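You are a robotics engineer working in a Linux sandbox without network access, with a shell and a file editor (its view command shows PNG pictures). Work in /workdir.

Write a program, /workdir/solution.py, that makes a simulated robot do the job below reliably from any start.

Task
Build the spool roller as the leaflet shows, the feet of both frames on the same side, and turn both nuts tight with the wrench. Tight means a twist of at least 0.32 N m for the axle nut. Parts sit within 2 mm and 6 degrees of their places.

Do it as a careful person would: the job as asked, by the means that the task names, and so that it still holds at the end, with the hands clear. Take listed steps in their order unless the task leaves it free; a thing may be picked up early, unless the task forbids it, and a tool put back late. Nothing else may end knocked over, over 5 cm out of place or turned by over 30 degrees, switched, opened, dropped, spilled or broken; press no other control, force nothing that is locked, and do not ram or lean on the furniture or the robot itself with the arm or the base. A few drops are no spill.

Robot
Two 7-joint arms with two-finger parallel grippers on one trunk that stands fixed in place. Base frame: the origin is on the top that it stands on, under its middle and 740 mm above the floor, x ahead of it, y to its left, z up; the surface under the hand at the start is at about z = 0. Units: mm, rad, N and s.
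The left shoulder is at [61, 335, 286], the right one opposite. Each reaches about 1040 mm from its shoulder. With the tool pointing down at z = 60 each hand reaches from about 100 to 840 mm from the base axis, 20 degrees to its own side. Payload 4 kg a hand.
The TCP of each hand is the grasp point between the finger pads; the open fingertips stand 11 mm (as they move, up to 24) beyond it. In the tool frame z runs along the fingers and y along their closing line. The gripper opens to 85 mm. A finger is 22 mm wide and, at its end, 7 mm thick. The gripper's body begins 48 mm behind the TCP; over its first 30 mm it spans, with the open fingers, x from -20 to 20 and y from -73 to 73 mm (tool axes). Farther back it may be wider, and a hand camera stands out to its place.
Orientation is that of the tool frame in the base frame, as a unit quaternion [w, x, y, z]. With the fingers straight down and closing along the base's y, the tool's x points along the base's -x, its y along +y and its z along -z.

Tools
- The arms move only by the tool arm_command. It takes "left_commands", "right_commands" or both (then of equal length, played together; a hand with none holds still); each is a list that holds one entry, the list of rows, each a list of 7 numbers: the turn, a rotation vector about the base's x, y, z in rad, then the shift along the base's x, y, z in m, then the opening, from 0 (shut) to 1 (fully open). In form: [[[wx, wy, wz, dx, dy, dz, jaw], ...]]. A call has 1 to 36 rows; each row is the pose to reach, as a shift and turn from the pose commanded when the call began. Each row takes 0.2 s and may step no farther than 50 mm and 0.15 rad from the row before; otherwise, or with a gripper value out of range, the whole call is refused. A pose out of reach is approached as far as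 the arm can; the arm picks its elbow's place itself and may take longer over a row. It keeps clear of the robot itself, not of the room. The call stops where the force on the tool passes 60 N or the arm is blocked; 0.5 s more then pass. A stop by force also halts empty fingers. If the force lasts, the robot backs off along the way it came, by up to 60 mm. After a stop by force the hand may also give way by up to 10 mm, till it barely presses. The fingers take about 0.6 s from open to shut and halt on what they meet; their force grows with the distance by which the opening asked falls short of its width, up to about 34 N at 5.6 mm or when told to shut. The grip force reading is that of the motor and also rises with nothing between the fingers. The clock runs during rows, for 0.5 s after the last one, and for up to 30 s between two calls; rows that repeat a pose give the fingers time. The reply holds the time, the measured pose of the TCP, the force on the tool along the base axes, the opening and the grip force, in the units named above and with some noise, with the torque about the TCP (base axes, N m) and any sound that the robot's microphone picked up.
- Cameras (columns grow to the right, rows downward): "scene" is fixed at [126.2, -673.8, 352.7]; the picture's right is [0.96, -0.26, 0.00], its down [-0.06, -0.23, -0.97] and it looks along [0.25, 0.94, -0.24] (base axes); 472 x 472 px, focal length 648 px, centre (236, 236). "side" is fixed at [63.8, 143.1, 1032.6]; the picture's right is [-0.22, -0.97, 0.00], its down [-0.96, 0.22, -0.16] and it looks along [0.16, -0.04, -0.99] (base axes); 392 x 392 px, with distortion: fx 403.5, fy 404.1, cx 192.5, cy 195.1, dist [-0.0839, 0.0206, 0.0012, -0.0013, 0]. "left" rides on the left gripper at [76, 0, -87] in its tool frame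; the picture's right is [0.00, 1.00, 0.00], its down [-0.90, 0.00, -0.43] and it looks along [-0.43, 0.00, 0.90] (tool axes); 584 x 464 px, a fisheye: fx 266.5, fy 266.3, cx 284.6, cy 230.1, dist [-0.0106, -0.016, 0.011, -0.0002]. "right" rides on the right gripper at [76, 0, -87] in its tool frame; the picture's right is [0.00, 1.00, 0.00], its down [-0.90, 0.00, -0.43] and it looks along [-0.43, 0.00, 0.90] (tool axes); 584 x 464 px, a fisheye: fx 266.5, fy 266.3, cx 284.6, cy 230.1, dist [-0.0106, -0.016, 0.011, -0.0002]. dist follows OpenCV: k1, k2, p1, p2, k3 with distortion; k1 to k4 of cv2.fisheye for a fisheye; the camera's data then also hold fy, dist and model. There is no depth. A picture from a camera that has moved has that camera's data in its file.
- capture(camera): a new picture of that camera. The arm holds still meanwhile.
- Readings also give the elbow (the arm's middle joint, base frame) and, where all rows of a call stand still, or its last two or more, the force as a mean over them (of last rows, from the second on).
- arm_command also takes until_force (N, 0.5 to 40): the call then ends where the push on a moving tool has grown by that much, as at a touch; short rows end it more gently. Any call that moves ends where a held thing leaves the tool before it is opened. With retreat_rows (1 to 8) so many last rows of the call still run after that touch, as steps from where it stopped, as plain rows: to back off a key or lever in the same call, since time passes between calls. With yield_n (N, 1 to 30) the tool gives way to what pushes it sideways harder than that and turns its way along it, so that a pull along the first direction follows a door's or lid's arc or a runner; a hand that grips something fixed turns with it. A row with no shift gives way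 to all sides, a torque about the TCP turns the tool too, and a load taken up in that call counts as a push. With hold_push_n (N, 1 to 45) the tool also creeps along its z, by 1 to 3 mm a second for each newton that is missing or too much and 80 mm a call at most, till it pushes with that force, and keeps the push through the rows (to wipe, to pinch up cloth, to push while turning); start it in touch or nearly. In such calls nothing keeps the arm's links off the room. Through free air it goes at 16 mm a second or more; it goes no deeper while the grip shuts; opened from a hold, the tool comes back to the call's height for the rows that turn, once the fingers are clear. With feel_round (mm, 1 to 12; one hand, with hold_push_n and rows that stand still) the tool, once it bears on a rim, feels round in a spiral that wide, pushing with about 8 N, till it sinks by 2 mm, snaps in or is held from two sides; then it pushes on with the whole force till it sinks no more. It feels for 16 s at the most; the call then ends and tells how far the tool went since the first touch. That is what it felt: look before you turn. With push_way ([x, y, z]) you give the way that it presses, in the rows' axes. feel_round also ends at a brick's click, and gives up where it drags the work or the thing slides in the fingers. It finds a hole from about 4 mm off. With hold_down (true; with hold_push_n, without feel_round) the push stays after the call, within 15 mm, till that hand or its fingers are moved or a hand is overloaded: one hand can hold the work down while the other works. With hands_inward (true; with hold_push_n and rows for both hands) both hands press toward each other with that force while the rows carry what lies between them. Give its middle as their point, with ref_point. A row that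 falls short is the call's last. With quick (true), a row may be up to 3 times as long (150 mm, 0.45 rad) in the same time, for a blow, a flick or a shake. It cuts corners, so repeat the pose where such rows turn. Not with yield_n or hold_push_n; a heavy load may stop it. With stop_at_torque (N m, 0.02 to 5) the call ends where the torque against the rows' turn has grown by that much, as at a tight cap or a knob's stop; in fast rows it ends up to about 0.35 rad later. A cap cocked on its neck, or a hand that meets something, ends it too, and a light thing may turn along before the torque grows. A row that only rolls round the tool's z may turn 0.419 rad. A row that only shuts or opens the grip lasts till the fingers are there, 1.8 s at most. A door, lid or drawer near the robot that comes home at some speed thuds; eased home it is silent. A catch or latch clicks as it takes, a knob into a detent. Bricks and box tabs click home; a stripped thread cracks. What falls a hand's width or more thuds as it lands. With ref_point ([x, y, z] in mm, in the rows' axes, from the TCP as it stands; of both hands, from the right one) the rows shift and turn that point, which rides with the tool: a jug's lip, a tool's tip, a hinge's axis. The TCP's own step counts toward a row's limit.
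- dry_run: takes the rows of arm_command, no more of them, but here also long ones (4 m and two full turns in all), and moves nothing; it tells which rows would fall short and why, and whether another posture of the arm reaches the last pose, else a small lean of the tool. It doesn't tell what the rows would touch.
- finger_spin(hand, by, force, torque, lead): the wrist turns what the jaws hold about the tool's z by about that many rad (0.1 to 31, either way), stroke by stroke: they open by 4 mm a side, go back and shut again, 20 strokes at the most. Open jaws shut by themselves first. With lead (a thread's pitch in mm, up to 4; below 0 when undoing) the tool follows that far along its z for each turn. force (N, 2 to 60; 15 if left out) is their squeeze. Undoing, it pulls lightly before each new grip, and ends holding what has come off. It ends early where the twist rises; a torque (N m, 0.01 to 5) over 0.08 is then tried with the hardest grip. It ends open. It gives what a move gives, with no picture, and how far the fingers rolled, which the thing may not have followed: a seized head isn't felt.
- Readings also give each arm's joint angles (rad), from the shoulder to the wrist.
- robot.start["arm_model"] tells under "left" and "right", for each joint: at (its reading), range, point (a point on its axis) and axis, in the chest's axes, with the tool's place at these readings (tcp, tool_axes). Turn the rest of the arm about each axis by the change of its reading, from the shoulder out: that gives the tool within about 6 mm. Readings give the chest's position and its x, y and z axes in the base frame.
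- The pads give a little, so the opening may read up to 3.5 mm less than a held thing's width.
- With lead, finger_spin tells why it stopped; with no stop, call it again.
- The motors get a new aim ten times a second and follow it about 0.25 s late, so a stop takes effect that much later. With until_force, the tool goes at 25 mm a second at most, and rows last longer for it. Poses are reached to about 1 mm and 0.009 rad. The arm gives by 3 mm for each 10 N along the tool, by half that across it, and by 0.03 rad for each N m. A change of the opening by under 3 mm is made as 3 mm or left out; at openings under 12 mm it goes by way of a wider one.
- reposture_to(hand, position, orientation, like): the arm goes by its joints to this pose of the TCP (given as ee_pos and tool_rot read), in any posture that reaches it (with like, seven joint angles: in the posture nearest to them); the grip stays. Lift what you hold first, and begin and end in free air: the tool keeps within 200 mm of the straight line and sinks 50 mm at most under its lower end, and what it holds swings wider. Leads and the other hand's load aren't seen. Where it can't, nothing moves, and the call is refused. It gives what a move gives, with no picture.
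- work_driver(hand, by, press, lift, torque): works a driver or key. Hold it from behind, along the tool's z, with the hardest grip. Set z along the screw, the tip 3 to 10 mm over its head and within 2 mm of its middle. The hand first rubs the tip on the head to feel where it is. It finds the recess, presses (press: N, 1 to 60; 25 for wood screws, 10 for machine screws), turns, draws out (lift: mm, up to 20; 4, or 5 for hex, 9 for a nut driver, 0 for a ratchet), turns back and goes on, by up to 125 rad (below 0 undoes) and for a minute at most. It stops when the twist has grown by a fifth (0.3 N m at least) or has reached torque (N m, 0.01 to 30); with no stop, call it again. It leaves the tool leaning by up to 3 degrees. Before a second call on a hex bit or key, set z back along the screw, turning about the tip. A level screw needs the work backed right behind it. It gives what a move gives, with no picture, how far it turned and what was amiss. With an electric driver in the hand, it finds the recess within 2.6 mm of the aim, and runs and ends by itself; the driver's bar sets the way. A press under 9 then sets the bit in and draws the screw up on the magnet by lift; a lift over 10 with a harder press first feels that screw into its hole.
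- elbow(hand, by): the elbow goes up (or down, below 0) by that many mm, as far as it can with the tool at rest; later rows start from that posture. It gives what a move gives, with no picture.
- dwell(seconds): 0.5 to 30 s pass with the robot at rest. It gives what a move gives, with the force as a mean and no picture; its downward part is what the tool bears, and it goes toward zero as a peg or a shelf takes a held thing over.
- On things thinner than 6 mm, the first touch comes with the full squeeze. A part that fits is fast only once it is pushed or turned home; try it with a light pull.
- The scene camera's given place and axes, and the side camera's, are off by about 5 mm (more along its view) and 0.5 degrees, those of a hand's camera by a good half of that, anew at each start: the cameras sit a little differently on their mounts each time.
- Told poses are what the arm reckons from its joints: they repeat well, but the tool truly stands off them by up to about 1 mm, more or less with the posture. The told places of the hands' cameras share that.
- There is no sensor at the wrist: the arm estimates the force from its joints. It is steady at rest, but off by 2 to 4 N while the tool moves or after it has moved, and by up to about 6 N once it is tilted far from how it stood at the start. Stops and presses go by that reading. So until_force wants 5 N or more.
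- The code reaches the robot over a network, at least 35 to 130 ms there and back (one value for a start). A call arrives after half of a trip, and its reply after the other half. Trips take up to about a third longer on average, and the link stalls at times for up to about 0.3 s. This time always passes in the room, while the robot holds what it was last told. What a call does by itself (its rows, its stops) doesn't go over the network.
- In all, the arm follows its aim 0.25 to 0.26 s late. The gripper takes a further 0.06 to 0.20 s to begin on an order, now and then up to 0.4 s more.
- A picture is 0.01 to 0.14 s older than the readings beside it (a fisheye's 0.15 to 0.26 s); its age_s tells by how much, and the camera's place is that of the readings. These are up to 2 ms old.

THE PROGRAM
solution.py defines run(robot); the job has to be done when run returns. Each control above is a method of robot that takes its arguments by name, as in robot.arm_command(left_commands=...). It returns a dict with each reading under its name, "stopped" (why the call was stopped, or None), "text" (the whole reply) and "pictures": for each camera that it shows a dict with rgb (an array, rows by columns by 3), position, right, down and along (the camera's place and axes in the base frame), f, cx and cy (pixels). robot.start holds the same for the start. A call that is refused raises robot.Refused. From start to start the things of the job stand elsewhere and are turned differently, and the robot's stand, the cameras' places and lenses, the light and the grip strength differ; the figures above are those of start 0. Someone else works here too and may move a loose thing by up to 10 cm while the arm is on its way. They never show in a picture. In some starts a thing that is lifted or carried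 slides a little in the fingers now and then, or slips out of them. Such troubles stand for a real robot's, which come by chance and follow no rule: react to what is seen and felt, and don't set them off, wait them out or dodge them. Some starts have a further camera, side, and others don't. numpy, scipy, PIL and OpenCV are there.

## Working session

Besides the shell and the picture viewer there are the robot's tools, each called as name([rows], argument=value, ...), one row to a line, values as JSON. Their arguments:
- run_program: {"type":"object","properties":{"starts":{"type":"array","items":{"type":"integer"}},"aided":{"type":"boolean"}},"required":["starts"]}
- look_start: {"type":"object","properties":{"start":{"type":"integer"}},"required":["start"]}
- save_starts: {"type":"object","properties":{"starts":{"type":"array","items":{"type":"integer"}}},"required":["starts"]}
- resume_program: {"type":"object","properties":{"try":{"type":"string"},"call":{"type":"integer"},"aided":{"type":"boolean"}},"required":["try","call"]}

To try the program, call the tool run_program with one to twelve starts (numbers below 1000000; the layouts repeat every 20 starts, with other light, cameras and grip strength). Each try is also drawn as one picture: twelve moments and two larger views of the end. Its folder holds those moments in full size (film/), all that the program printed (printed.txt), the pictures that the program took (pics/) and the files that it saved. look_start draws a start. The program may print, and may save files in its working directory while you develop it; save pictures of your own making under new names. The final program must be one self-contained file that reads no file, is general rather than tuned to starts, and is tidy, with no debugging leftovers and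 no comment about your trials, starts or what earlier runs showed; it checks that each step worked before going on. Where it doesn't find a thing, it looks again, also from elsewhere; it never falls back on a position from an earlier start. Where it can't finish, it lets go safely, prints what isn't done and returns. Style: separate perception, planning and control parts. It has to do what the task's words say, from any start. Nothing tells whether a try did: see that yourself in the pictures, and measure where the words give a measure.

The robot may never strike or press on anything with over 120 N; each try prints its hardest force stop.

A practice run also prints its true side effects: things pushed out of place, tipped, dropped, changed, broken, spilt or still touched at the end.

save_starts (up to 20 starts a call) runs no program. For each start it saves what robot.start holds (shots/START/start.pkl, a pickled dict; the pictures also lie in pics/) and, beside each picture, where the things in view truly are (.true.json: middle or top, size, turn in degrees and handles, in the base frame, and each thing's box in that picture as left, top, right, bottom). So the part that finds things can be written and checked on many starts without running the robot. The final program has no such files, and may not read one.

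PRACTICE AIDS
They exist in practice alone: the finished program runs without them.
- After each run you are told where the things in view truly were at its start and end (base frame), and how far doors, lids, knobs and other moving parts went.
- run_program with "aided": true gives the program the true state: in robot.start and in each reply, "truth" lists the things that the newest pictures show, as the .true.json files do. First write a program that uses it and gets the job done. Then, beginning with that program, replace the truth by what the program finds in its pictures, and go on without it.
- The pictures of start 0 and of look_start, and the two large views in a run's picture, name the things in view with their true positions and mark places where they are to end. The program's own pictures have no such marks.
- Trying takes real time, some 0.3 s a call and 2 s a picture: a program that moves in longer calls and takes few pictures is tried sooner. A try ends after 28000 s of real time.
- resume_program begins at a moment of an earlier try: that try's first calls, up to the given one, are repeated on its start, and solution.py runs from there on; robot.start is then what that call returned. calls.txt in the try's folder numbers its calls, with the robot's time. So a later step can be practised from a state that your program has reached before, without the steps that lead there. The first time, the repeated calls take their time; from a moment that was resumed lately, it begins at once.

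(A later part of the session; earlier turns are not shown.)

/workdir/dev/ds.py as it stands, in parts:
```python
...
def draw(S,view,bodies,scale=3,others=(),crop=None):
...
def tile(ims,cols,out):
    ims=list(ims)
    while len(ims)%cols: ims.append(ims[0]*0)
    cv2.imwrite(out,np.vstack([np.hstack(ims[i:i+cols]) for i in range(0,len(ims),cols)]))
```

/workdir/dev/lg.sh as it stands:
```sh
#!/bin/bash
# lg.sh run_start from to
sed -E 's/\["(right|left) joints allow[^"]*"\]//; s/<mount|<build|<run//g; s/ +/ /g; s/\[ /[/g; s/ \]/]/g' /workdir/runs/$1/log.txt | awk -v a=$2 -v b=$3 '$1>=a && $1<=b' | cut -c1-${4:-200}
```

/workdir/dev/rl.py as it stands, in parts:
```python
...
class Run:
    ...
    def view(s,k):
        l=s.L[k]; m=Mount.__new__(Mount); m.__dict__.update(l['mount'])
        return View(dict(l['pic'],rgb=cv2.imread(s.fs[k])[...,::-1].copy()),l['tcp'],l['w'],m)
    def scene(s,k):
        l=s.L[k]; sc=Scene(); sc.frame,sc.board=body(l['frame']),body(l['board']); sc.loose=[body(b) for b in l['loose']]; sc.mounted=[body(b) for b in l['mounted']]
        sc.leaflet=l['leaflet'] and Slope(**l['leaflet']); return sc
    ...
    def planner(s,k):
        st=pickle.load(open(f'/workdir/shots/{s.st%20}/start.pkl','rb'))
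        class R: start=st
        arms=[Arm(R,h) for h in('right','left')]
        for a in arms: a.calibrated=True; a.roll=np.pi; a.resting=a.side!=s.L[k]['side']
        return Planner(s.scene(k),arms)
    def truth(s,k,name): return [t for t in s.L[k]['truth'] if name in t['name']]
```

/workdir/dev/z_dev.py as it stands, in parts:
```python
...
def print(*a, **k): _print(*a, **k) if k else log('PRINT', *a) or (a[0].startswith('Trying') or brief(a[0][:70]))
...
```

```bash
cd /workdir && grep -n "##" runs/011_start150/log.txt | head -40; grep -h "press ended" -B3 runs/011_start1*/log.txt | grep "thread_on" | sed -E 's/\["(right|left) joints allow[^"]*"\]//; s/<mount|<build|<run//g; s/ +/ /g' | grep "^ *[0-9.]* . press" | awk 'NR%2==1' | cut -c1-150 | head -50
```

```text
55:  48.0 ## found14
60:  54.3 ## |rspac
80:  76.9 ## h0.4
85:  82.0 ## |rspac
104: 104.7 ## PROBEa1.3
112: 112.2 ## h-0.7
117: 116.3 ## |rbear
138: 135.1 ## h90.5
159: 168.2 ## f0.2
164: 172.3 ## |rbear
185: 192.1 ## h91.0
206: 225.0 ## f0.0
211: 229.0 ## |rroll
231: 252.4 ## h-0.4
239: 262.7 ## f0.4
244: 268.0 ## |rroll*/48
259: 295.9 ## |rroll
279: 319.4 ## h-0.5
287: 329.1 ## f0.1
292: 333.6 ## |rbear
313: 353.2 ## h22.3
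321: 362.5 ## f0.1
326: 366.7 ## |rbear
347: 386.8 ## h-
353: 391.5 ## h-
359: 396.2 ## h-
459: 567.4 ## [no bearing was found]
535: 704.3 ## [no bearing was found]
575: 767.4 ## MOVED(None)
652: 912.4 ## [no bearing was found]
728:1049.5 ## [no bearing was found]
804:1178.7 ## [no bearing was found]
880:1317.1 ## [no bearing was found]
881:1317.1 ## ABORT
 138.0 r press<thread_on<attempt [305.1 159.2 145.1] y-89.9 t0.9 r218 d [ 2.2 5.1 13.3] F [ 1. 2.4 20.4] T [-0.09 -0.12 0.06] w 21.2 W261
 196.4 r press<thread_on<attempt [304.7 59.3 142.3] y-165.1 t0.7 r153 d [ 2.9 4.4 10.8] F [ 2.1 3.1 19.4] T [0.05 0.08 0.17] w 21.2 W437
 333.8 r press<thread_on<attempt [304.1 157.3 145.5] y-119.9 t9.2 r173 d [ 2.3 4.7 14.1] F [ 1.1 2.2 19.5] T [ 0.04 -0.01 0.02] w 21.2 W767
 376.4 r press<thread_on<attempt [303. 54. 141.8] y-105.3 t17.5 r197 d [ 2.6 4.4 11.1] F [ 0.6 2.5 20.1] T [0.06 0.14 0.04] w 21.2 W913
 234.6 r press<thread_on<attempt [255.6 59.8 147.5] y-225.0 t0.1 r60 d [ 2.5 4.8 16.2] F [-1. -0.5 0.1] T [ 0.11 -0.09 0.09] w 22.1 stopped in row 7 (
 452.4 r press<thread_on<attempt [255.3 59.8 141.1] y-180.0 t0.7 r97 d [2.7 4.7 9.4] F [ 1.3 4.3 16.8] T [-0.06 -0.27 0.18] w 22.1 W862
 489.1 r press<thread_on<attempt [255.2 -39.5 148.7] y-180.0 t-0.2 r106 d [ 3.8 5.3 17.5] F [-0.6 1.5 -2.5] T [-0.07 -0.03 0.09] w 22.1 stopped in row
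 132.2 r press<thread_on<attempt [304.7 -41.3 141.3] y-225.0 t-0.0 r84 d [ 0.1 -0.4 -0.1] F [-1.1 -0.3 0.8] T [-0.03 -0.06 0.03] w 21.8 W252
 191.5 r press<thread_on<attempt [ 304.2 -141.8 140.6] y89.9 t-0.0 r59 d [-0.2 -0.4 -0.1] F [1. 0.3 0.7] T [-0.2 0.04 -0.14] w 21.1 W423
 367.1 r press<thread_on<attempt [ 302.5 -141.3 140.2] y-164.8 t0.8 r155 d [4.1 3.2 8.8] F [ 3.5 2.8 18. ] T [-0.23 0.11 0.04] w 21.1 W831
 128.1 r press<thread_on<attempt [255. 108.1 143.6] y-75.0 t0.9 r225 d [ 2.2 4.8 12.1] F [2.2 2. 0.9] T [0.23 0.3 0.21] w 21.2 stopped in row 8 (right
 342.5 r press<thread_on<attempt [255.1 108.6 142.5] y-120.0 t1.1 r172 d [ 1.8 4.8 11.1] F [ 1.1 3.2 18.4] T [0.07 0.09 0.03] w 21.2 W752
 381.6 r press<thread_on<attempt [254.5 8.3 145.8] y-135.0 t0.3 r164 d [ 2.7 4.9 14.2] F [-0.1 1.3 1.7] T [0.09 0.12 0.1 ] w 22.1 stopped in row 9 (ri
 179.7 r press<thread_on<attempt [ 304.4 -141.4 137.5] y-239.9 t-0.4 r90 d [4.2 2.9 6.4] F [ 3.5 0.5 12.9] T [0.15 0.12 0.23] w 21.2 W382
 712.8 l press<thread_on<attempt [306. -40.3 140.2] y-210.0 t0.8 r214 d [ 2.9 -3.5 9.1] F [-0.5 -1.8 15.2] T [ 0.22 -0.38 -0.05] w 22.0 W1878
 748.1 l press<thread_on<attempt [ 306.8 -141.7 141.8] y-209.9 t-7.4 r216 d [ 2.4 -4.2 10.4] F [ 1.9 -2.1 13.5] T [ 0.38 -0.11 0.02] w 22.0 W1989
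 128.7 r press<thread_on<attempt [303.5 60.4 142.5] y-195.1 t0.3 r114 d [ 2.7 4.3 11.2] F [ 1.4 3. 17.9] T [-0.23 -0.07 0.15] w 21.3 W249
 188.6 r press<thread_on<attempt [304.8 -40. 137.7] y-60.0 t0.1 r233 d [3. 3.7 7.5] F [ 2.4 4. 15.6] T [-0.29 -0.04 0.13] w 21.3 W412
 358.4 r press<thread_on<attempt [304.4 60.3 145.4] y-150.1 t0.3 r147 d [ 2.6 4.5 14. ] F [ 0.5 1.1 -0.8] T [-0.33 0.17 -0.01] w 21.3 stopped in row 9
 141.0 r press<thread_on<attempt [254.4 -39.9 145.9] y-44.9 t0.0 r261 d [ 2.9 4.7 14.2] F [-0.9 -0.7 0.2] T [ 0.22 -0.11 0.09] w 21.2 stopped in row 9
 199.3 r press<thread_on<attempt [ 255.2 -140.5 139.3] y-29.9 t0.3 r287 d [ 0. -0.6 0. ] F [-0.1 -0.1 1.3] T [0.17 0.32 0.17] w 22.0 W433
 447.1 l press<thread_on<attempt [ 255. -142.3 145.1] y-254.9 t-7.6 r177 d [ 2.1 -5. 14. ] F [-1.4 0.4 3.8] T [-0.4 -0.14 -0.03] w 21.2 stopped in row
 126.3 r press<thread_on<attempt [254.8 109.4 142.3] y-90.0 t0.0 r214 d [0.1 0. 0. ] F [ 1.9 -1.1 2. ] T [0.29 0.33 0.17] w 22.1 W270
 182.3 r press<thread_on<attempt [255. 9.1 139.7] y-0.1 t0.0 r294 d [-0.6 -0.5 -0.1] F [ 0.9 -0.4 3. ] T [-0.06 0.03 0.06] w 21.1 W431
 450.6 r press<thread_on<attempt [254.7 8.2 143.8] y-105.1 t0.4 r193 d [ 2.4 4.6 12.5] F [ 0.1 -1.6 0.5] T [ 0.31 -0.09 0.17] w 22.1 stopped in row 9 
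 131.9 r press<thread_on<attempt [255.1 110.3 142.9] y-60.0 t-0.3 r235 d [0.1 0.3 0. ] F [-1.8 0.2 0.3] T [-0.42 0.01 -0.01] w 22.1 W255
 189.2 r press<thread_on<attempt [255.2 9.5 139.4] y-15.1 t0.0 r277 d [-0.5 -0.5 -0.1] F [-1.1 1.4 -0.3] T [ 0.01 -0.01 0.01] w 21.1 W421
 386.1 r press<thread_on<attempt [255. 8.8 140.8] y-104.9 t0.8 r198 d [2.9 4.1 9.7] F [ 0.4 2.6 19.2] T [-0.11 0.21 -0.02] w 22.1 W875
 130.8 r press<thread_on<attempt [303.2 -41.4 144.2] y-255.0 t-0.3 r47 d [ 3.6 3.4 12.2] F [ 0.4 -3.1 -2.1] T [ 0.64 -0.06 0.14] w 21.3 stopped in row
 362.7 r press<thread_on<attempt [303.7 -40.9 140.5] y-180.0 t0.7 r115 d [3.9 4.4 8.9] F [ 4.8 1.6 17.3] T [0.44 0.35 0.14] w 22.0 W759
 399.9 r press<thread_on<attempt [ 303.6 -140.8 138.4] y-194.9 t0.6 r118 d [3.8 3.3 7. ] F [ 5.2 0.5 15.9] T [0.4 0.36 0.25] w 22.0 W855
 131.2 r press<thread_on<attempt [303.9 9.3 145.2] y-210.0 t0.2 r95 d [ 3. 4.2 14.1] F [-0.6 -0.5 -2.6] T [ 0. -0.03 0.05] w 22.1 stopped in row 8 (ri
 189.1 r press<thread_on<attempt [305. -91.3 140.4] y-255.2 t-0.1 r70 d [ 0.1 -0.7 0. ] F [ 0.6 0.4 -0.1] T [-0.07 0.05 0.11] w 22.1 W393
 350.3 r press<thread_on<attempt [305. 9.6 140.4] y-120.2 t0.1 r186 d [-0.6 0.2 0. ] F [-0.5 -0.4 -0.1] T [-0.09 0.06 0.12] w 21.1 W725
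 159.9 r press<thread_on<attempt [488.9 -45.4 142.8] y-209.7 t0.3 r120 d [ 4.5 3. 11.7] F [ 1.1 2.6 18.4] T [-0.16 -0.15 -0.07] w 21.9 W324
 220.4 r press<thread_on<attempt [589.6 -45.4 145.8] y-194.8 t1.1 r142 d [ 4.5 2.8 14.2] F [ 2.2 1.4 18.9] T [0.05 0.03 0.02] w 21.3 W479
 390.6 r press<thread_on<attempt [490. -45.6 140.9] y-150.1 t1.2 r174 d [3.7 2.7 9.5] F [ 2.9 3.3 15.3] T [-0.07 -0.02 -0.06] w 21.3 W861
 432.9 r press<thread_on<attempt [589.1 -46.3 145.8] y-165.2 t0.4 r166 d [ 3.7 2.7 14.4] F [-1.1 2.9 2.9] T [-0.36 -0.34 -0.03] w 21.3 stopped in row 
```

```bash
cd /workdir && dev/lg.sh 011_start150 362 400 190; ls runs/011_start150 runs/011_start150/pics | head -70
```

```text
 362.5 r go<rise<clear_axle<leave_push [305.2 8. 163.8] y-120.0 t-0.7 r185 d [-0.4 -0.7 -0.4] F [0.4 -0.5 0.2] T [0.01 0.15 0.07] w 23.3 W767
 362.5 ## f0.1
 365.7 r travel<take<fetch<attempt [293.2 226.9 120.4] y-105.3 t-0.3 r185 d [0.7 -0.2 0.3] F [0. -1.9 0.3] T [0.06 0.17 0.13] w 32.4 W770
 366.7 r take<fetch<attempt [293.2 226.8 120.7] y-105.3 t-0.3 r185 d [0.7 -0.3 0.6] F [0. -2. 0.3] T [0.08 0.16 0.12] w 32.4 W772
 366.7 look 33
 366.7 look_again bearing [290.16 228.05 22.5] up s0.95 truth-est [-0.16 -0.05 0.5] tilt 0 moved 2.5
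 366.7 ## |rbear
 366.7 grasp Pose(place=array([290.16, 228.05, 44.15]), yaw=np.float64(4.4505895925855405), tilt=np.float64(0.0)) [0. 0. 21.65] 0.008777547045818679
 368.3 r go<pick<take<fetch [290.8 227.9 120.5] y-104.7 t-0.3 r185 d [0.6 -0.2 -0.2] F [0. -1.8 -0.1] T [0.05 0.1 0.11] w 32.4 W775
 372.2 r touch<pick<take<fetch [290.3 226.9 43.7] y-104.8 t-0.4 r185 d [0.1 -1.2 -0.4] F [0.9 -1.1 0.8] T [0. 0.36 0.17] w 32.4 W778
 373.2 r nudge<grip<pick<take [290.1 227.5 44.7] y-104.8 t0.2 r185 d [-0.1 -0.6 0.6] F [0. -0.6 1.5] T [-0.01 0.27 0.09] w 21.1 W783
 374.5 r go<rise<pick<take [289.6 228.1 60.8] y-104.8 t0.1 r185 d [-0.6 0. 0.1] F [0.2 -2.1 -1.] T [0.14 0.18 -0.07] w 21.1 W788
 378.1 r travel<hover<thread_on<attempt [304. -92.3 165.3] y-135.1 t-0.1 r181 d [0.3 -0.3 0.6] F [0.7 0.9 -0.5] T [-0.38 0.16 -0.03] w 21.1 W794
 379.2 r hover<thread_on<attempt [304. -92.1 165.3] y-135.1 t-0.1 r182 d [0.3 -0.1 0.6] F [0.8 0.9 -0.4] T [-0.39 0.16 -0.03] w 21.1 W795
 379.2 look 34
 379.2 refit True axle frame [305.13 -40.56 17.69] up s0.85 truth-est [-0.13 0.52 0.31] tilt 0 yaw -90.25
 379.2 in_hand [1.23 0. 21.19] -> [1.23 0. 21.19] bearing [304.83 -91.28 144.1] up s0.95 truth-est [-0.83 -0.72 -1.1] tilt 0
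 380.4 r go<thread_on<attempt [303.8 -92.2 154.4] y-135.1 t-0.1 r182 d [-0.2 -0.8 -0.3] F [0.2 -0.2 0.] T [-0.22 0.12 -0.01] w 21.1 W798
 382.6 r press<thread_on<attempt [302.5 -92.5 142.7] y-135.1 t0.3 r183 d [2.6 3. 11.5] F [0.2 0. -2.2] T [0.11 0.3 0.01] w 21.1 stopped in row 8 (right hand): the force on the tool changed b
 382.6 press ended -5.99
 383.8 r nudge<grip<release<thread_on [303. -92.6 144.] y-135.1 t-0.1 r182 d [0.5 -0.1 1.3] F [0.1 -1.1 0.3] T [0.02 0.21 0.05] w 31.9 W817
 384.8 r go<rise<clear_axle<thread_on [302.9 -93.4 165.5] y-135.1 t-0.1 r182 d [0.4 -0.9 1.3] F [1.5 -0.7 0.4] T [0.05 0.33 -0.12] w 31.9 W818
 385.7 r go<rise<clear_axle<thread_on [302.6 -91.9 164.6] y-135.1 t0.3 r182 d [0.1 0.6 0.4] F [1.4 -0.8 0.5] T [0.09 0.33 -0.06] w 31.9 W819
 386.8 r inspect [302.6 -91.9 164.6] y-135.1 t0.3 r182 d [0.1 0.6 0.4] F [1.4 -0.8 0.5] T [0.08 0.33 -0.05] w 31.9 W820
 386.8 look 35
 386.8 refit True axle frame [305.03 -40.62 17.69] up s0.82 truth-est [-0.03 0.62 0.31] tilt 0 yaw -90.01
 386.8 height bearing [305.02 -90.62 96.19] up s0.00 truth-est [-2.02 -1.38 29.81] tilt 32
 386.8 ## h-
 390.4 r travel<look_from<inspect [303.3 -70.4 165.1] y-59.9 t-0.2 r247 d [0.3 -0.1 0.1] F [0.5 -1.2 -0.9] T [-0.06 0.21 -0.06] w 85.2 W824
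 391.5 r look_from<inspect [303.3 -70.3 165.1] y-59.9 t-0.2 r247 d [0.3 -0. 0.1] F [0.6 -1.2 -0.9] T [-0.05 0.21 -0.05] w 85.2 W825
 391.5 look 36
 391.5 refit True axle frame [304.89 -40.53 17.69] up s0.87 truth-est [0.11 0.52 0.31] tilt 0 yaw -90.04
 391.5 height bearing [304.85 -90.53 96.19] up s0.00 truth-est [-1.85 -1.47 29.81] tilt 32
 391.5 ## h-
 395.2 r travel<look_from<inspect [284.7 -87.5 164.6] y15.2 t0.1 r315 d [-0. 0. -0.4] F [0.3 0.2 0.3] T [-0.31 0.16 0.12] w 85.2 W829
 396.2 r look_from<inspect [284.7 -87.5 164.5] y15.2 t0.1 r315 d [-0. 0. -0.5] F [0.3 0.2 0.3] T [-0.31 0.16 0.13] w 85.2 W830
 396.2 look 37
 396.2 refit True axle frame [304.76 -40.82 17.69] up s0.81 truth-est [0.24 0.82 0.31] tilt 0 yaw -89.99
 396.2 height bearing [304.77 -90.82 96.19] up s0.00 truth-est [-1.77 -1.18 29.81] tilt 32
 396.2 ## h-
 398.4 r travel<look_from<find_part<take [355.4 -121.2 224.8] y0.0 t0.2 r316 d [-0.3 -0.3 -0.2] F [0.5 0.2 0.6] T [-0.26 0.33 0.11] w 85.2 W833
 399.4 r look_from<find_part<take<fetch [355.3 -121.1 224.8] y0.0 t0.2 r316 d [-0.4 -0.2 -0.2] F [0.6 0.2 0.7] T [-0.27 0.32 0.11] w 85.2 W834
 399.4 look 38
runs/011_start150:
calls.txt
film
film.png
log.txt
looks.pkl
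pics
printed.txt
solution.py

runs/011_start150/pics:
000_left.json
000_left.png
000_right.json
000_right.png
000_scene.json
000_scene.png
000_side.json
000_side.png
008_right.json
008_right.png
011_right.json
011_right.png
015_right.json
015_right.png
018_right.json
018_right.png
022_right.json
022_right.png
025_right.json
025_right.png
029_right.json
029_right.png
032_right.json
032_right.png
036_right.json
036_right.png
040_right.json
040_right.png
043_right.json
043_right.png
047_right.json
047_right.png
056_right.json
056_right.png
064_right.json
064_right.png
068_right.json
068_right.png
077_right.json
077_right.png
092_right.json
092_right.png
096_right.json
096_right.png
104_right.json
104_right.png
112_right.json
112_right.png
136_right.json
136_right.png
144_right.json
144_right.png
152_right.json
152_right.png
175_right.json
175_right.png
183_right.json
183_right.png
191_right.json
```

```bash
cd /workdir && for s in 140 141 142 143 144 145 146 147 148 149 150 151; do echo "$s: $(cut -c1-900 runs/011_start$s/printed.txt | sed -E 's/snug[0-9.]*//g' | sed -E 's/\|.nut.*//')"; done
```

```text
140: found14 |rspac h-0.2 |rspac HAND1.5 h1.2 |rbear h91.0 f0.2 |rbear h92.5 f0.3 |rroll h0.0 f0.2 |rroll h0.0 f0.0 |rbear/8 h27.9 f0.1 |rbear/16 h27.3 f-0.1 |rspac* |rspac* |rspac* |rspac h1.0 |rspac* |rspac* |rspac h0.5 |rside h0.8 
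141: found14 |rspac h0.8 |rspac* |rspac* |rspac* |rspac PROBEa1.3 h1.3 |rbear h92.6 f-1.2 |rbear h92.2 f-0.9 |rroll h-0.8 f-1.1 |rroll h1.0 f-0.9 |rbear h22.4 f-0.9 |rbear h29.0 f-1.0 |rspac h0.5 |rspac/8 h6.7 f-1.4 |rside HAND1.8 h0.8 
142: found14 |rspac h0.4 |rspac h-0.8 |rbear h92.0 f-0.9 |rbear h91.0 f-0.7 |rroll h0.1 f-1.1 |rroll h-0.9 f-0.8 |rbear h28.5 f-1.1 |rbear h26.8 f-0.8 |lspac h0.2 |lspac* [the fingers missed the spacer] |lspac* |lspac h1.3 |lside/8 HAND1.9 h1.6 
143: found14 |rspac h1.2 |rspac h1.0 |rbear h87.9 f-0.2 |rbear h87.1 f-0.8 |rroll h-1.1 f-0.3 |rroll*/48 |rroll HAND2.9 h-1.0 f-0.4 |rbear h24.9 f-0.4 |rbear h27.9 f-0.5 |rspac h5.6 f-0.5 |rspac/16 h2.9 f-0.9 |rside h0.5 
144: found14 |rspac h0.9 |rspac h-0.4 |rbear h91.8 f-0.8 |rbear h81.7 f-0.2 |lroll [the roller does not go on the bearing] h- h- h- MOVED(15) |lroll [the roller does not go on the bearing] h- h- h- |lroll [the roller does not go on the bearing] h- h- h- MOVED(None) |lroll h-0.9 f0.2 |lroll h-0.3 f0.1 |lbear h22.6 f-0.1 |lbear/-8 h23.7 f-0.3 [found no way to take the spacer] |lspac PROBEa1.3 h-0.1 |rspac [the fingers missed the spacer] |rspac/8 h-0.4 |rside h0.9 
145: found14 |rspac h0.4 |rspac h-0.5 |rbear h91.6 f-0.5 |rbear HAND1.6 h83.4 f-0.6 |rroll h-0.5 f-0.5 |rroll*/-36 |rroll h-0.0 f-0.6 |rbear h29.4 f-0.7 |rbear h29.9 f-0.5 |rspac/-8 h- h6.1 f-0.9 |rspac PROBEa1.3 h- h6.3 f-0.7 |rside h-0.1 
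146: found14 |rspac h0.1 |rspac HAND1.5 h0.9 |rbear h90.3 f-0.1 |rbear h84.0 [found no way to reach the part on the axle] |rroll h29.3 f-0.2 |lroll h-0.7 f-0.2 |lroll h-0.7 f-0.1 |lbear/-8 h29.7 f-0.4 |lbear/-8 h27.6 f0.0 |lspac PROBEa1.3 h1.2 |lspac h0.4 |lside h-0.3 
147: found14 |rspac h0.7 |rspac/-8 h0.5 |rbear h87.0 f-0.1 |rbear h84.3 f-0.1 |rroll*/-36 [the fingers missed the roller] |rroll h-0.2 f-0.4 |rroll*/-36 [the fingers missed the roller] |rroll*/12 |rroll*/-30 |rroll h-0.5 f-0.4 |rbear h29.1 f-0.3 |rbear h27.4 f-0.5 |rspac h0.7 |rspac/8 h4.3 f-0.8 |rside h1.8 
148: found14 |rspac h0.2 |rspac h1.0 |rbear h92.2 f-0.6 |rbear h84.4 f-0.6 |rroll h-1.3 f-0.9 |rroll*/48 |rroll h-1.2 f-0.8 |rbear h26.9 f-0.7 |rbear h29.6 f-0.6 |rspac/8 h5.1 f-0.9 |rspac/8 HAND2.2 PROBEa1.3 h4.6 f-0.8 |rside h0.6 
149: found14 |rspac h1.1 |rspac h0.3 |rbear h87.3 f0.1 |rbear h94.0 f-0.4 MOVED(None) |rroll HAND1.5 h-0.0 f-0.1 |rroll h0.8 f-0.3 |rbear h21.0 f-0.2 |rbear h19.7 f-0.4 |rspac HAND1.6 PROBEa1.3 h- h0.9 |rspac* |rspac* |rspac HAND2.0 h-0.4 |rside h-0.5 
150: found14 |rspac h0.4 |rspac PROBEa1.3 h-0.7 |rbear h90.5 f0.2 |rbear h91.0 f0.0 |rroll h-0.4 f0.4 |rroll*/48 |rroll h-0.5 f0.1 |rbear h22.3 f0.1 |rbear h- h- h- [no bearing was found] [no bearing was found] MOVED(None) [no bearing was found] [no bearing was found] [no bearing was found] [no bearing was found] ABORT t=1317 wall=1853
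151: found14 |rspac h0.3 |rspac [the fingers missed the spacer] |rspac h0.7 |rbear h86.6 f-0.7 |rbear h90.3 f-0.9 |rroll h-1.7 f-0.6 |rroll*/-36 |rroll h-1.8 f-0.7 |rbear h23.4 f-0.6 |rbear h27.9 f-0.5 |rspac PROBEa1.3 h- h0.8 |rspac h- h1.4 |rside/24 HAND1.7 h-0.9 
```

```bash
cd /workdir && grep -n "fingers missed" runs/011_start1*/log.txt | grep "##" | grep -v spanner
```

```text
runs/011_start142/log.txt:405: 474.2 ## [the fingers missed the spacer]
runs/011_start144/log.txt:720: 827.7 ## [the fingers missed the spacer]
runs/011_start147/log.txt:203: 224.1 ## [the fingers missed the roller]
runs/011_start147/log.txt:251: 280.2 ## [the fingers missed the roller]
runs/011_start151/log.txt:92: 105.9 ## [the fingers missed the spacer]
```

```bash
cd /workdir && dev/lg.sh 011_start142 462 490 190; echo; dev/lg.sh 011_start144 818 840 190; echo; dev/lg.sh 011_start151 94 118 190; echo; dev/lg.sh 011_start147 212 236 190;  echo; dev/lg.sh 011_start147 268 295 190
```

```text
 464.6 l travel<take<fetch<attempt [362.2 177.3 164.1] y-125.2 t-0.4 r252 d [-0.4 -0.5 -0.] F [-1.1 -1.4 1.4] T [-0.02 -0.14 0.31] w 22.9 W1016
 467.0 l travel<take<fetch<attempt [355.4 223.2 120.2] y-89.2 t-0.2 r272 d [-0.6 0.4 -0.2] F [0.4 -1. 0.] T [-0.03 0.04 0.2] w 22.9 W1019
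 468.1 l take<fetch<attempt [355.6 223.1 120.5] y-89.4 t-0.2 r272 d [-0.4 0.3 0.1] F [0.3 -1. -0.1] T [-0.01 0.02 0.2] w 22.9 W1020
 468.1 look 46
 468.1 look_again spacer [356.04 213.91 6.5] lying s0.49 truth-est [-0.04 1.09 -0.5] tilt 90 moved 0.1
 468.1 ## |lspac*
 468.1 grasp Pose(place=array([355.59, 220.89, 25.87]), yaw=np.float64(4.7772154902289845), tilt=np.float64(0.0)) [-7. 0. 19.37] 18.596308548112237
 469.7 l go<pick<take<fetch [355.7 220.1 120.7] y-86.2 t-0.2 r275 d [0.1 -0.8 0.2] F [0.3 -0.4 -1.] T [-0.14 -0.18 0.13] w 25.5 W1022
 474.2 l touch<pick<take<fetch [355.9 220.9 37.7] y-86.2 t-0.2 r263 d [0.3 0. 11.8] F [-1.3 -0.2 1.8] T [-0.15 -0.4 0.02] w 25.5 stopped in row 19 (left hand): the force on the tool changed 
 474.2 ## [the fingers missed the spacer]
 474.2 PRINT Trying again: the fingers missed the spacer.
 475.2 l nudge<grip<release<free_hand [355.8 220.9 37.7] y-86.2 t-0.2 r263 d [-0.1 0. 0.] F [-1.5 -0.7 0.6] T [-0.16 -0.41 0.03] w 36.3 W1033
 477.2 l go<rise<clear_axle<free_hand [356.1 220.6 164.2] y-86.2 t-0.1 r281 d [0.2 -0.3 0.] F [-0.5 -1.9 -1.] T [-0.05 -0.15 0.] w 36.3 W1035
 482.7 l travel<look_from<find_part<take [358.2 184.9 200.5] y-249.1 t0.1 r136 d [-0.2 -0.1 0.1] F [0.7 -0.3 0.3] T [-0.07 -0.09 0.03] w 85.1 W1040
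 486.7 l travel<look_from<find_part<take [357.1 159.2 225.3] y0.2 t0.1 r33 d [-0.6 -0.1 0.3] F [-0.6 -0.6 0.2] T [-0.21 -0.22 0.13] w 85.1 W1044
 487.8 l look_from<find_part<take<fetch [357.1 159.2 225.3] y0.2 t0.1 r33 d [-0.6 -0.1 0.3] F [-0.6 -0.6 0.2] T [-0.22 -0.23 0.12] w 85.1 W1045
 487.8 look 47

 820.5 r travel<take<fetch<attempt [182.6 189.3 119.8] y-180.0 t0.0 r103 d [-0.1 0.4 -0.6] F [-1.2 0. -0.9] T [0.14 -0.14 0.24] w 23.2 W2186
 821.6 r take<fetch<attempt [182.6 189.3 120.2] y-180.0 t0.0 r103 d [-0.1 0.4 -0.2] F [-1.3 0. -1.] T [0.15 -0.13 0.23] w 23.2 W2187
 821.6 look 67
 821.6 look_again spacer [185.46 188.51 4.] up s0.64 truth-est [0.54 0.49 0.] tilt 0 moved 1.3
 821.6 ## |rspac
 821.6 grasp Pose(place=array([185.46, 188.51, 26.39]), yaw=np.float64(3.141592653589793), tilt=np.float64(0.0)) [0. 0. 22.39] 0.4012917095213553
 823.1 r go<pick<take<fetch [185. 188.5 120.2] y-180.0 t0.0 r104 d [-0.5 -0. 0.] F [-0.4 0.3 -0.4] T [0.05 0.03 0.22] w 23.2 W2190
 827.7 r touch<pick<take<fetch [185.1 188.8 37.6] y-180.0 t0.0 r104 d [-0.4 0.3 11.2] F [-1.7 0.8 0.3] T [-0.18 -0.12 0.19] w 23.6 stopped in row 20 (right hand): the force on the tool chang
 827.7 ## [the fingers missed the spacer]
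 827.7 PRINT Trying again: the fingers missed the spacer.
 828.8 r nudge<grip<release<free_hand [185.2 188.8 37.5] y-180.0 t0.0 r104 d [0.1 0. -0.1] F [-1.4 1.3 -0.5] T [-0.17 -0.14 0.19] w 34.4 W2206
 830.8 r go<rise<clear_axle<free_hand [185.2 188.6 164.5] y-180.0 t0.0 r104 d [0.1 -0.2 0.4] F [-1.1 -1.3 -1.8] T [0.33 -0.18 -0.03] w 34.4 W2208
 836.3 r travel<look_from<find_part<take [345.9 163.8 219.6] y-14.3 t0.2 r268 d [-0.1 -0.4 -0.6] F [-0.9 -1.2 -1.6] T [0.24 -0.13 0.19] w 85.2 W2213
 837.7 r travel<look_from<find_part<take [360.2 159.4 224.7] y0.0 t-0.1 r283 d [0.3 -0.3 -0.3] F [-0.9 -0.9 -0.8] T [0.19 -0.15 0.09] w 85.2 W2215
 838.7 r look_from<find_part<take<fetch [360.2 159.4 224.9] y-0.1 t-0.1 r283 d [0.3 -0.3 -0.1] F [-0.9 -1. -0.7] T [0.2 -0.15 0.09] w 85.2 W2216
 838.7 look 68

 96.0 r travel<take<fetch<attempt [637. -66.2 120.1] y-209.8 t-0.2 r128 d [0.2 -0. -0.3] F [-1.5 1.9 1.8] T [-0.22 -0.19 -0.08] w 21.6 W155
 97.2 r take<fetch<attempt [637. -66.3 120.3] y-209.8 t-0.2 r128 d [0.2 -0.1 -0.1] F [-1.5 2. 1.8] T [-0.23 -0.19 -0.08] w 21.6 W157
 97.2 look 14
 97.2 look_again spacer [636.67 -65.39 18.] up s0.72 truth-est [0.33 0.39 0.] tilt 0 moved 0.8
 97.2 ## |rspac
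 97.2 grasp Pose(place=array([640.14, -67.39, 40.39]), yaw=np.float64(2.6179938779914944), tilt=np.float64(0.0)) [-4. 0. 22.39] 0.49056426289563715
 98.8 r go<pick<take<fetch [640.1 -67.6 119.7] y-209.8 t-0.2 r128 d [-0. -0.2 -0.6] F [-2.3 1.2 1.7] T [-0.12 -0.32 -0.02] w 21.6 W162
 103.2 r touch<pick<take<fetch [640. -67.4 42.6] y-210.1 t-0.1 r128 d [-0.1 -0. 2.2] F [-3.3 -0.2 6.8] T [0.14 -0.19 0.06] w 21.6 W173
 104.3 r nudge<grip<pick<take [640.4 -67.5 42.9] y-210.1 t0.1 r128 d [0.3 -0.1 2.5] F [-1.2 -0.6 5.] T [0.24 -0.02 -0.03] w 0.0 W183
 105.9 r nudge<grip<release<pick [640.5 -67. 42.7] y-210.0 t-0.1 r128 d [0.4 0.4 2.3] F [-3.4 -0.9 4.8] T [0.31 -0.22 -0.04] w 8.1 W195
 105.9 ## [the fingers missed the spacer]
 105.9 PRINT Trying again: the fingers missed the spacer.
 106.9 r nudge<grip<release<free_hand [640.3 -67.3 42.8] y-210.0 t0.1 r128 d [0.2 0.1 2.4] F [-1. -0.6 4.6] T [0.26 0.01 -0.08] w 16.7 W204
 108.8 r go<rise<clear_axle<free_hand [640. -67.2 164.] y-210.0 t0.3 r128 d [-0.1 0.2 -0.1] F [-0.5 0.9 0.7] T [-0.04 -0.04 -0.08] w 16.7 W208
 113.1 r travel<take<fetch<attempt [224.5 -56.7 119.9] y-180.3 t0.2 r116 d [-0.7 -0.2 -0.5] F [-0.5 1.4 1.3] T [-0.14 0. -0.07] w 22.7 W214
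 114.2 r take<fetch<attempt [224.7 -56.6 120.2] y-180.3 t0.2 r116 d [-0.5 -0.1 -0.2] F [-0.5 1.4 1.3] T [-0.15 -0.01 -0.07] w 22.7 W216
 114.2 look 15
 114.2 look_again spacer [233.3 -56.29 4.] up s0.84 truth-est [-0.3 0.29 0.] tilt 0 moved 1.1
 114.2 ## |rspac
 114.2 grasp Pose(place=array([226.3 , -56.29, 26.39]), yaw=np.float64(3.141592653589793), tilt=np.float64(0.0)) [7. -0. 22.39] 1.7740473628888056
 116.1 r go<pick<take<fetch [226.2 -55.9 120.4] y-180.3 t0.2 r117 d [-0.1 0.4 0.2] F [0.1 1.3 2.7] T [-0.18 0.01 -0.1] w 22.7 W220

 213.1 r go<rise<clear_axle<leave_push [258.3 7.4 165.7] y-45.0 t33.7 r301 d [-0.4 0.9 -0.5] F [1.3 0.9 1.5] T [-0.3 -0.03 -0.03] w 23.2 W510
 213.1 ## f-0.1
 217.3 r travel<take<fetch<attempt [392.8 49.9 120.6] y0.1 t-36.0 r243 d [-0. -0.1 -1.] F [0.5 3. 0.9] T [-0.34 0.03 -0.12] w 41.2 W514
 218.4 r take<fetch<attempt [392.9 50. 121.] y0.1 t-36.0 r243 d [0.1 0. -0.6] F [0.4 3. 1.] T [-0.34 0.03 -0.12] w 41.2 W516
 218.4 look 23
 218.4 look_again roller [398.66 50.34 22.55] lying s0.84 truth-est [-0.66 -0.34 -0.55] tilt 81 moved 1.0
 218.4 ## |rroll*/-36
 218.4 grasp Pose(place=array([391.83, 50.41, 31.96]), yaw=np.float64(6.272961649234862), tilt=np.float64(-0.6283185307179586)) [-0. 0. 11.63] 5.827877583935992
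 220.1 r go<pick<take<fetch [391.2 50.9 121.1] y-0.9 t-36.1 r243 d [-0.6 0.5 0.1] F [1.7 2. 0.5] T [-0.27 0.1 -0.02] w 41.2 W519
 224.1 r touch<pick<take<fetch [391.3 51.3 50.8] y-0.6 t-35.4 r229 d [-0.5 0.9 18.8] F [3.3 3.1 0.2] T [-0.44 0.17 -0.32] w 41.2 stopped in row 17 (right hand): the force on the tool changed
 224.1 ## [the fingers missed the roller]
 224.1 PRINT Trying again: the fingers missed the roller.
 225.2 r nudge<grip<release<free_hand [391.4 50.6 50.7] y-0.8 t-35.6 r229 d [0.1 -0.7 -0.1] F [-0.2 1.8 0.7] T [-0.35 -0.13 -0.26] w 54.4 W535
 227.0 r go<rise<clear_axle<free_hand [391.7 50.7 165.8] y-0.7 t-35.9 r250 d [0.4 -0.6 -0.2] F [1.8 0. 0.6] T [-0.09 -0.06 -0.13] w 54.4 W540
 230.5 r travel<take<fetch<attempt [335.6 212.1 129.8] y-45.0 t-0.7 r249 d [0.5 -0.1 -0.3] F [0.3 -0.8 1.5] T [0.06 -0.18 0.2] w 48.4 W544
 231.5 r take<fetch<attempt [335.7 212.1 130.1] y-45.0 t-0.7 r249 d [0.6 -0.1 -0.] F [0.4 -0.8 1.5] T [0.08 -0.16 0.18] w 48.4 W545
 231.5 look 24
 231.5 look_again roller [335.25 212.67 48.05] up s0.83 truth-est [-0.25 0.33 -0.05] tilt 0 moved 0.5
 231.5 ## |rroll
 231.5 grasp Pose(place=array([335.25, 212.67, 85.1]), yaw=np.float64(5.497787143782138), tilt=np.float64(0.0)) [0. 0. 37.05] 0.009470770936578178
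 233.1 r go<pick<take<fetch [335.8 212.1 129.9] y-45.0 t-0.4 r249 d [0.6 -0.6 -0.2] F [-1.2 -1.7 2.1] T [0.28 -0.17 0.15] w 48.4 W548
 235.9 r touch<pick<take<fetch [335.3 212.2 84.9] y-45.0 t0.0 r249 d [0.1 -0.5 -0.2] F [2. -0.9 2.5] T [0.01 0.32 0.17] w 48.4 W551

 269.3 r travel<look_from<find_part<take [306.6 148.9 224.8] y0.1 t-0.2 r289 d [0.3 0.2 -0.2] F [1. -0.4 1.] T [0.16 0.1 0.03] w 85.2 W618
 270.4 r look_from<find_part<take<fetch [306.5 148.9 225.] y0.0 t-0.3 r289 d [0.2 0.2 0.] F [1. -0.3 1.] T [0.16 0.1 0.02] w 85.2 W619
 270.4 look 27
 273.5 r travel<take<fetch<attempt [395.6 48. 121.3] y-3.2 t-36.0 r245 d [-0.2 -0.3 -0.3] F [2.5 2.9 2.3] T [-0.49 0.42 -0.05] w 41.2 W623
 274.5 r take<fetch<attempt [395.7 48. 121.3] y-3.2 t-35.9 r245 d [-0.1 -0.3 -0.3] F [2.5 3. 2.5] T [-0.49 0.43 -0.06] w 41.2 W624
 274.5 look 28
 274.5 look_again roller [400.56 50.47 17.77] lying s0.63 truth-est [-2.56 0.53 4.23] tilt 81 moved 3.3
 274.5 ## |rroll*/-36
 274.5 grasp Pose(place=array([393.73, 50.58, 27.18]), yaw=np.float64(6.268274464017783), tilt=np.float64(-0.6283185307179586)) [-0. -0. 11.63] 8.83808179550217
 276.2 r go<pick<take<fetch [393.3 50.7 121.1] y-0.9 t-35.9 r245 d [-0.4 0.1 -0.2] F [1.6 1.4 -0.5] T [-0.25 0.07 0.] w 41.2 W627
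 280.2 r touch<pick<take<fetch [393.3 51.2 49.8] y-1.0 t-35.2 r233 d [-0.4 0.6 22.6] F [2.2 2. 0.6] T [-0.51 0.03 0.] w 41.2 stopped in row 18 (right hand): the force on the tool changed by 
 280.2 ## [the fingers missed the roller]
 280.2 PRINT Trying again: the fingers missed the roller.
 281.4 r nudge<grip<release<free_hand [393.5 50.4 50.5] y-1.3 t-35.5 r232 d [0.2 -0.8 0.7] F [2.2 4.5 4.] T [-0.71 0.63 -0.46] w 54.4 W643
 283.2 r go<rise<clear_axle<free_hand [393.7 50.3 165.8] y-0.9 t-36.0 r252 d [0.4 -0.9 -0.2] F [-0.5 1.7 0.2] T [-0.32 -0.04 -0.18] w 54.4 W648
 285.6 r travel<look_from<find_part<take [306.6 -21.5 224.9] y0.2 t-0.7 r301 d [0.8 -0.2 -0.1] F [1.3 -0.4 2.6] T [0.06 0.17 0.06] w 85.2 W650
 286.6 r look_from<find_part<take<fetch [306.6 -21.4 224.8] y0.2 t-0.7 r301 d [0.8 -0.1 -0.2] F [1.4 -0.4 2.6] T [0.05 0.18 0.05] w 85.2 W651
 286.6 look 29
 292.5 r travel<take<fetch<attempt [388.8 59.5 168.5] y-164.7 t10.6 r150 d [0.2 -0.3 -0.5] F [-0.5 -0.4 0.8] T [-0.12 -0.12 0.14] w 41.5 W659
 294.2 r travel<take<fetch<attempt [398.8 50.5 120.4] y-178.6 t11.4 r138 d [0.4 -0.7 -1.] F [0.9 0.1 1.] T [-0.05 0.01 0.19] w 41.5 W661
```

```bash
cd /workdir && ls runs/011_start147/film; cat dev/ds.py; python3 - <<'P'
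import sys; sys.path.insert(0,'dev')
from rl import *
for name,ks in (('011_start142',[10,30,46]),('011_start144',[10,30,67]),('011_start151',[10,14]),('011_start140',[10,30,50]),('011_start149',[10,30,45])):
    r=Run(name)
    for k in ks:
        sc=r.scene(k); T=[t for t in r.L[k]['truth'] if 'board' in t['name'] or 'jig' in t['name']]
        print(name,k,sc.board.place,np.degrees(sc.board.yaw),np.degrees(sc.frame.yaw),[(t['name'],t['centre'],t.get('turn',t.get('yaw'))) for t in T])
print({t['name'] for t in r.L[10]['truth']}, r.L[10]['truth'][0])
P
```

```text
00_0s.png
01_25s.png
02_66s.png
03_93s.png
04_122s.png
05_171s.png
06_217s.png
07_312s.png
08_389s.png
09_481s.png
10_669s.png
11_713s.png
import json,glob,pickle,sys,os,numpy as np,cv2
sys.path.insert(0,'/workdir/dev')
from cam import load
np.set_printoptions(precision=2,suppress=True,linewidth=200)
def src(g,parts='ab'):
    for f in sorted(glob.glob('/workdir/src/[%s]_*.py'%parts)): exec(compile(open(f).read(),f,'exec'),g)
def views008(S,st,run='008'):
    d=f'/workdir/runs/{run}_start{st}'
    caps=[json.loads(l) for l in open(d+'/caps.jsonl')]
    fs=sorted(glob.glob(d+'/pics/*_right.png'))[1:]
    m=S['Mount'](load(fs[0]),np.array(caps[0]['p']),np.array(caps[0]['R']))
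    V=[S['View'](load(f),c['p'],c['w'],m) for c,f in zip(caps,fs)]
    tr={}
    if os.path.exists(d+'/truth.pkl'):
        for t in pickle.load(open(d+'/truth.pkl','rb')):
            for x in (t or []): tr[(x['name'],tuple(x['centre']))]=x
    return m,V,list(tr.values())
def draw(S,view,bodies,scale=3,others=(),crop=None):
    im=cv2.resize(view.rgb[...,::-1].copy(),None,fx=scale,fy=scale,interpolation=cv2.INTER_CUBIC)
    for b in bodies:
        e=S['find_edges'](b,view,[o for o in others if o is not b],2)
        for p,q,s in zip(view.project(b.to_world(e.points)),e.found,e.strength):
            cv2.circle(im,tuple(np.round((p+.5)*scale-.5).astype(int)),1,(0,0,255) if s>.5 else (0,0,0),-1)
    if crop is not None:
        c=((view.project(np.array(crop[0],float))+.5)*scale).astype(int); h=crop[1]
        im=cv2.copyMakeBorder(im,h,h,h,h,0)[max(c[1],0):max(c[1],0)+2*h,max(c[0],0):max(c[0],0)+2*h]
        if im.shape[:2]!=(2*h,2*h): im=np.zeros((2*h,2*h,3),np.uint8)
    return im
def tile(ims,cols,out):
    ims=list(ims)
    while len(ims)%cols: ims.append(ims[0]*0)
    cv2.imwrite(out,np.vstack([np.hstack(ims[i:i+cols]) for i in range(0,len(ims),cols)]))
011_start142 10 [302.53 -92.96   7.  ] -89.91820259060923 -89.80950668455333 [('roller kit board', [305.0, -90.0, 13.0], -90.0)]
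011_start142 30 [303.79 -91.93   7.  ] -90.33437737155639 -90.31538046207427 [('roller kit board', [305.0, -90.0, 13.0], -90.0)]
011_start142 46 [304.53 -90.86   7.  ] -90.48685682395178 -90.62225893947 [('roller kit board', [305.0, -90.0, 13.0], -90.0)]
011_start144 10 [301.13 -90.67   7.  ] -89.99090772097962 -89.96993078026765 [('roller kit board', [305.0, -90.0, 13.0], -90.0)]
011_start144 30 [304.18 -90.7    7.  ] -89.94613007655254 -89.93746735192855 [('roller kit board', [305.0, -90.0, 13.0], -90.0)]
011_start144 67 [304.74 -90.72   7.  ] -90.96039230397317 -90.76223645639786 [('roller kit board', [305.0, -90.0, 13.0], -90.0)]
011_start151 10 [534.8 -47.7   7. ] 0.1533287225628881 -0.01539412996716854 [('roller kit board', [540.0, -45.0, 13.0], 0.0)]
011_start151 14 [539.31 -45.58   7.  ] -0.3786869150921683 -0.3224475796152105 [('roller kit board', [540.0, -45.0, 13.0], 0.0)]
011_start140 10 [310.55 106.58   7.  ] -90.21998097013774 -90.10785713257573 [('roller kit board', [305.0, 110.0, 13.0], -90.0)]
011_start140 30 [304.67 109.52   7.  ] -90.94158925543056 -90.8916950189389 [('roller kit board', [305.0, 110.0, 13.0], -90.0)]
011_start140 50 [305.41 109.68   7.  ] -90.3890201721422 -90.33912593565057 [('roller kit board', [305.0, 110.0, 13.0], -90.0)]
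011_start149 10 [299.2  -89.07   7.  ] -89.90296249265992 -89.76064150199859 [('roller kit board', [305.0, -90.0, 13.0], -90.0)]
011_start149 30 [303.66 -91.58   7.  ] -90.08496349400325 -90.01067066955288 [('roller kit board', [305.0, -90.0, 13.0], -90.0)]
011_start149 45 [302.99 -91.54   7.  ] -89.92260631247527 -89.8483134880249 [('roller kit board', [305.0, -90.0, 13.0], -90.0)]
{'flanged roller', 'spanner', 'skate bearing', 'axle spacer', 'roller kit board', 'side frame', 'axle nut', 'axle frame'} {'name': 'axle spacer', 'centre': [220.0, -85.0, 18.0], 'size': [13.0, 13.0, 8.0], 'yaw': -20.0, 'tilt': 0, 'foot_top_z': [14.0, 22.0]}
```

View /workdir/runs/011_start147/film.png

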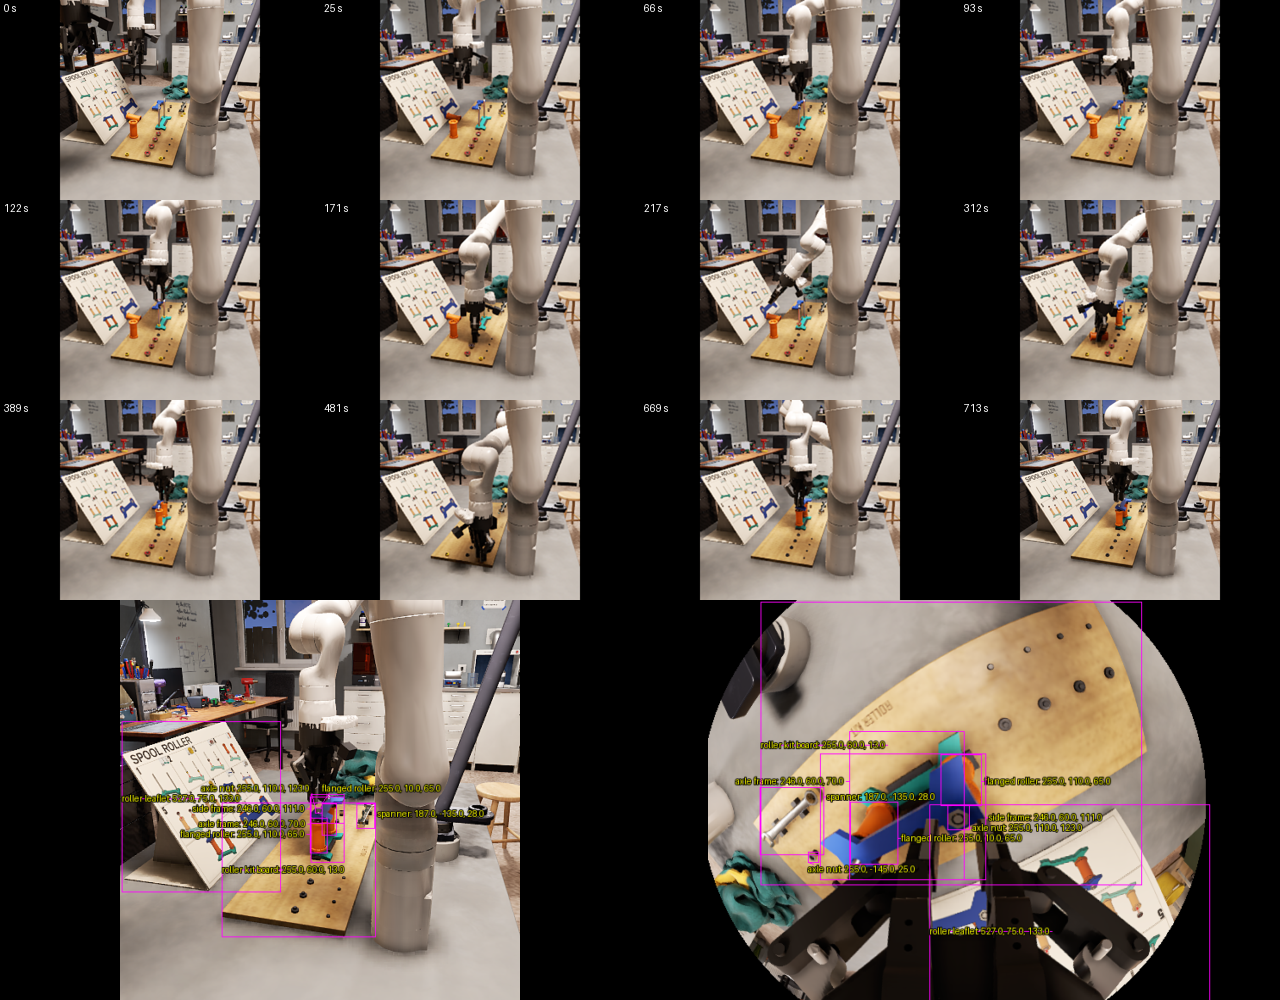

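```bash
cd /workdir && python3 - <<'P'
import sys; sys.path.insert(0,'dev')
from rl import *
r=Run('011_start151'); p=r.planner(14); print(p.arms[0].limb.hand)
v=r.view(14); sc=r.scene(14)
a=draw(S,v,sc.loose+[sc.frame,sc.board],3,crop=([637,-65,18],300))
b=cv2.imread('runs/011_start147/film/11_713s.png'); print(b.shape)
h=b.shape[0]; b=cv2.resize(b[int(.1*h):int(.6*h),int(.3*h):int(.8*h)],(600,600),interpolation=cv2.INTER_CUBIC)
tile([a,b],2,'pics/z1.png')
for t in r.truth(14,'spacer'): print(t)
for k in (15,16,17,18,19):
    print(k,[t['centre'] for t in r.truth(k,'spacer')])
P
```

```text
309.50046849722213
(400, 640, 3)
{'name': 'axle spacer', 'centre': [233.0, 49.0, 4.0], 'size': [13.0, 13.0, 8.0], 'yaw': 141.0, 'tilt': 0, 'foot_top_z': [0.0, 8.0]}
{'name': 'axle spacer', 'centre': [637.0, -65.0, 18.0], 'size': [13.0, 13.0, 8.0], 'yaw': 31.0, 'tilt': 0, 'foot_top_z': [14.0, 22.0]}
{'name': 'axle spacer', 'centre': [233.0, -56.0, 4.0], 'size': [13.0, 13.0, 8.0], 'yaw': -155.0, 'tilt': 0, 'foot_top_z': [0.0, 8.0]}
{'name': 'axle spacer', 'centre': [490.0, -44.0, 26.0], 'size': [13.0, 13.0, 8.0], 'yaw': -90.0, 'tilt': 0, 'foot_top_z': [22.0, 30.0]}
15 [[233.0, 49.0, 4.0], [612.0, -121.0, 18.0], [233.0, -56.0, 4.0], [490.0, -44.0, 26.0]]
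16 [[233.0, 49.0, 4.0], [612.0, -121.0, 18.0], [590.0, -45.0, 144.0], [490.0, -44.0, 26.0]]
17 [[233.0, 49.0, 4.0], [612.0, -121.0, 18.0], [590.0, -44.0, 26.0], [490.0, -44.0, 26.0]]
18 [[233.0, 49.0, 4.0], [612.0, -121.0, 18.0], [590.0, -44.0, 26.0], [490.0, -44.0, 26.0]]
19 [[233.0, 49.0, 4.0], [612.0, -121.0, 18.0], [590.0, -44.0, 26.0], [490.0, -44.0, 26.0]]
```

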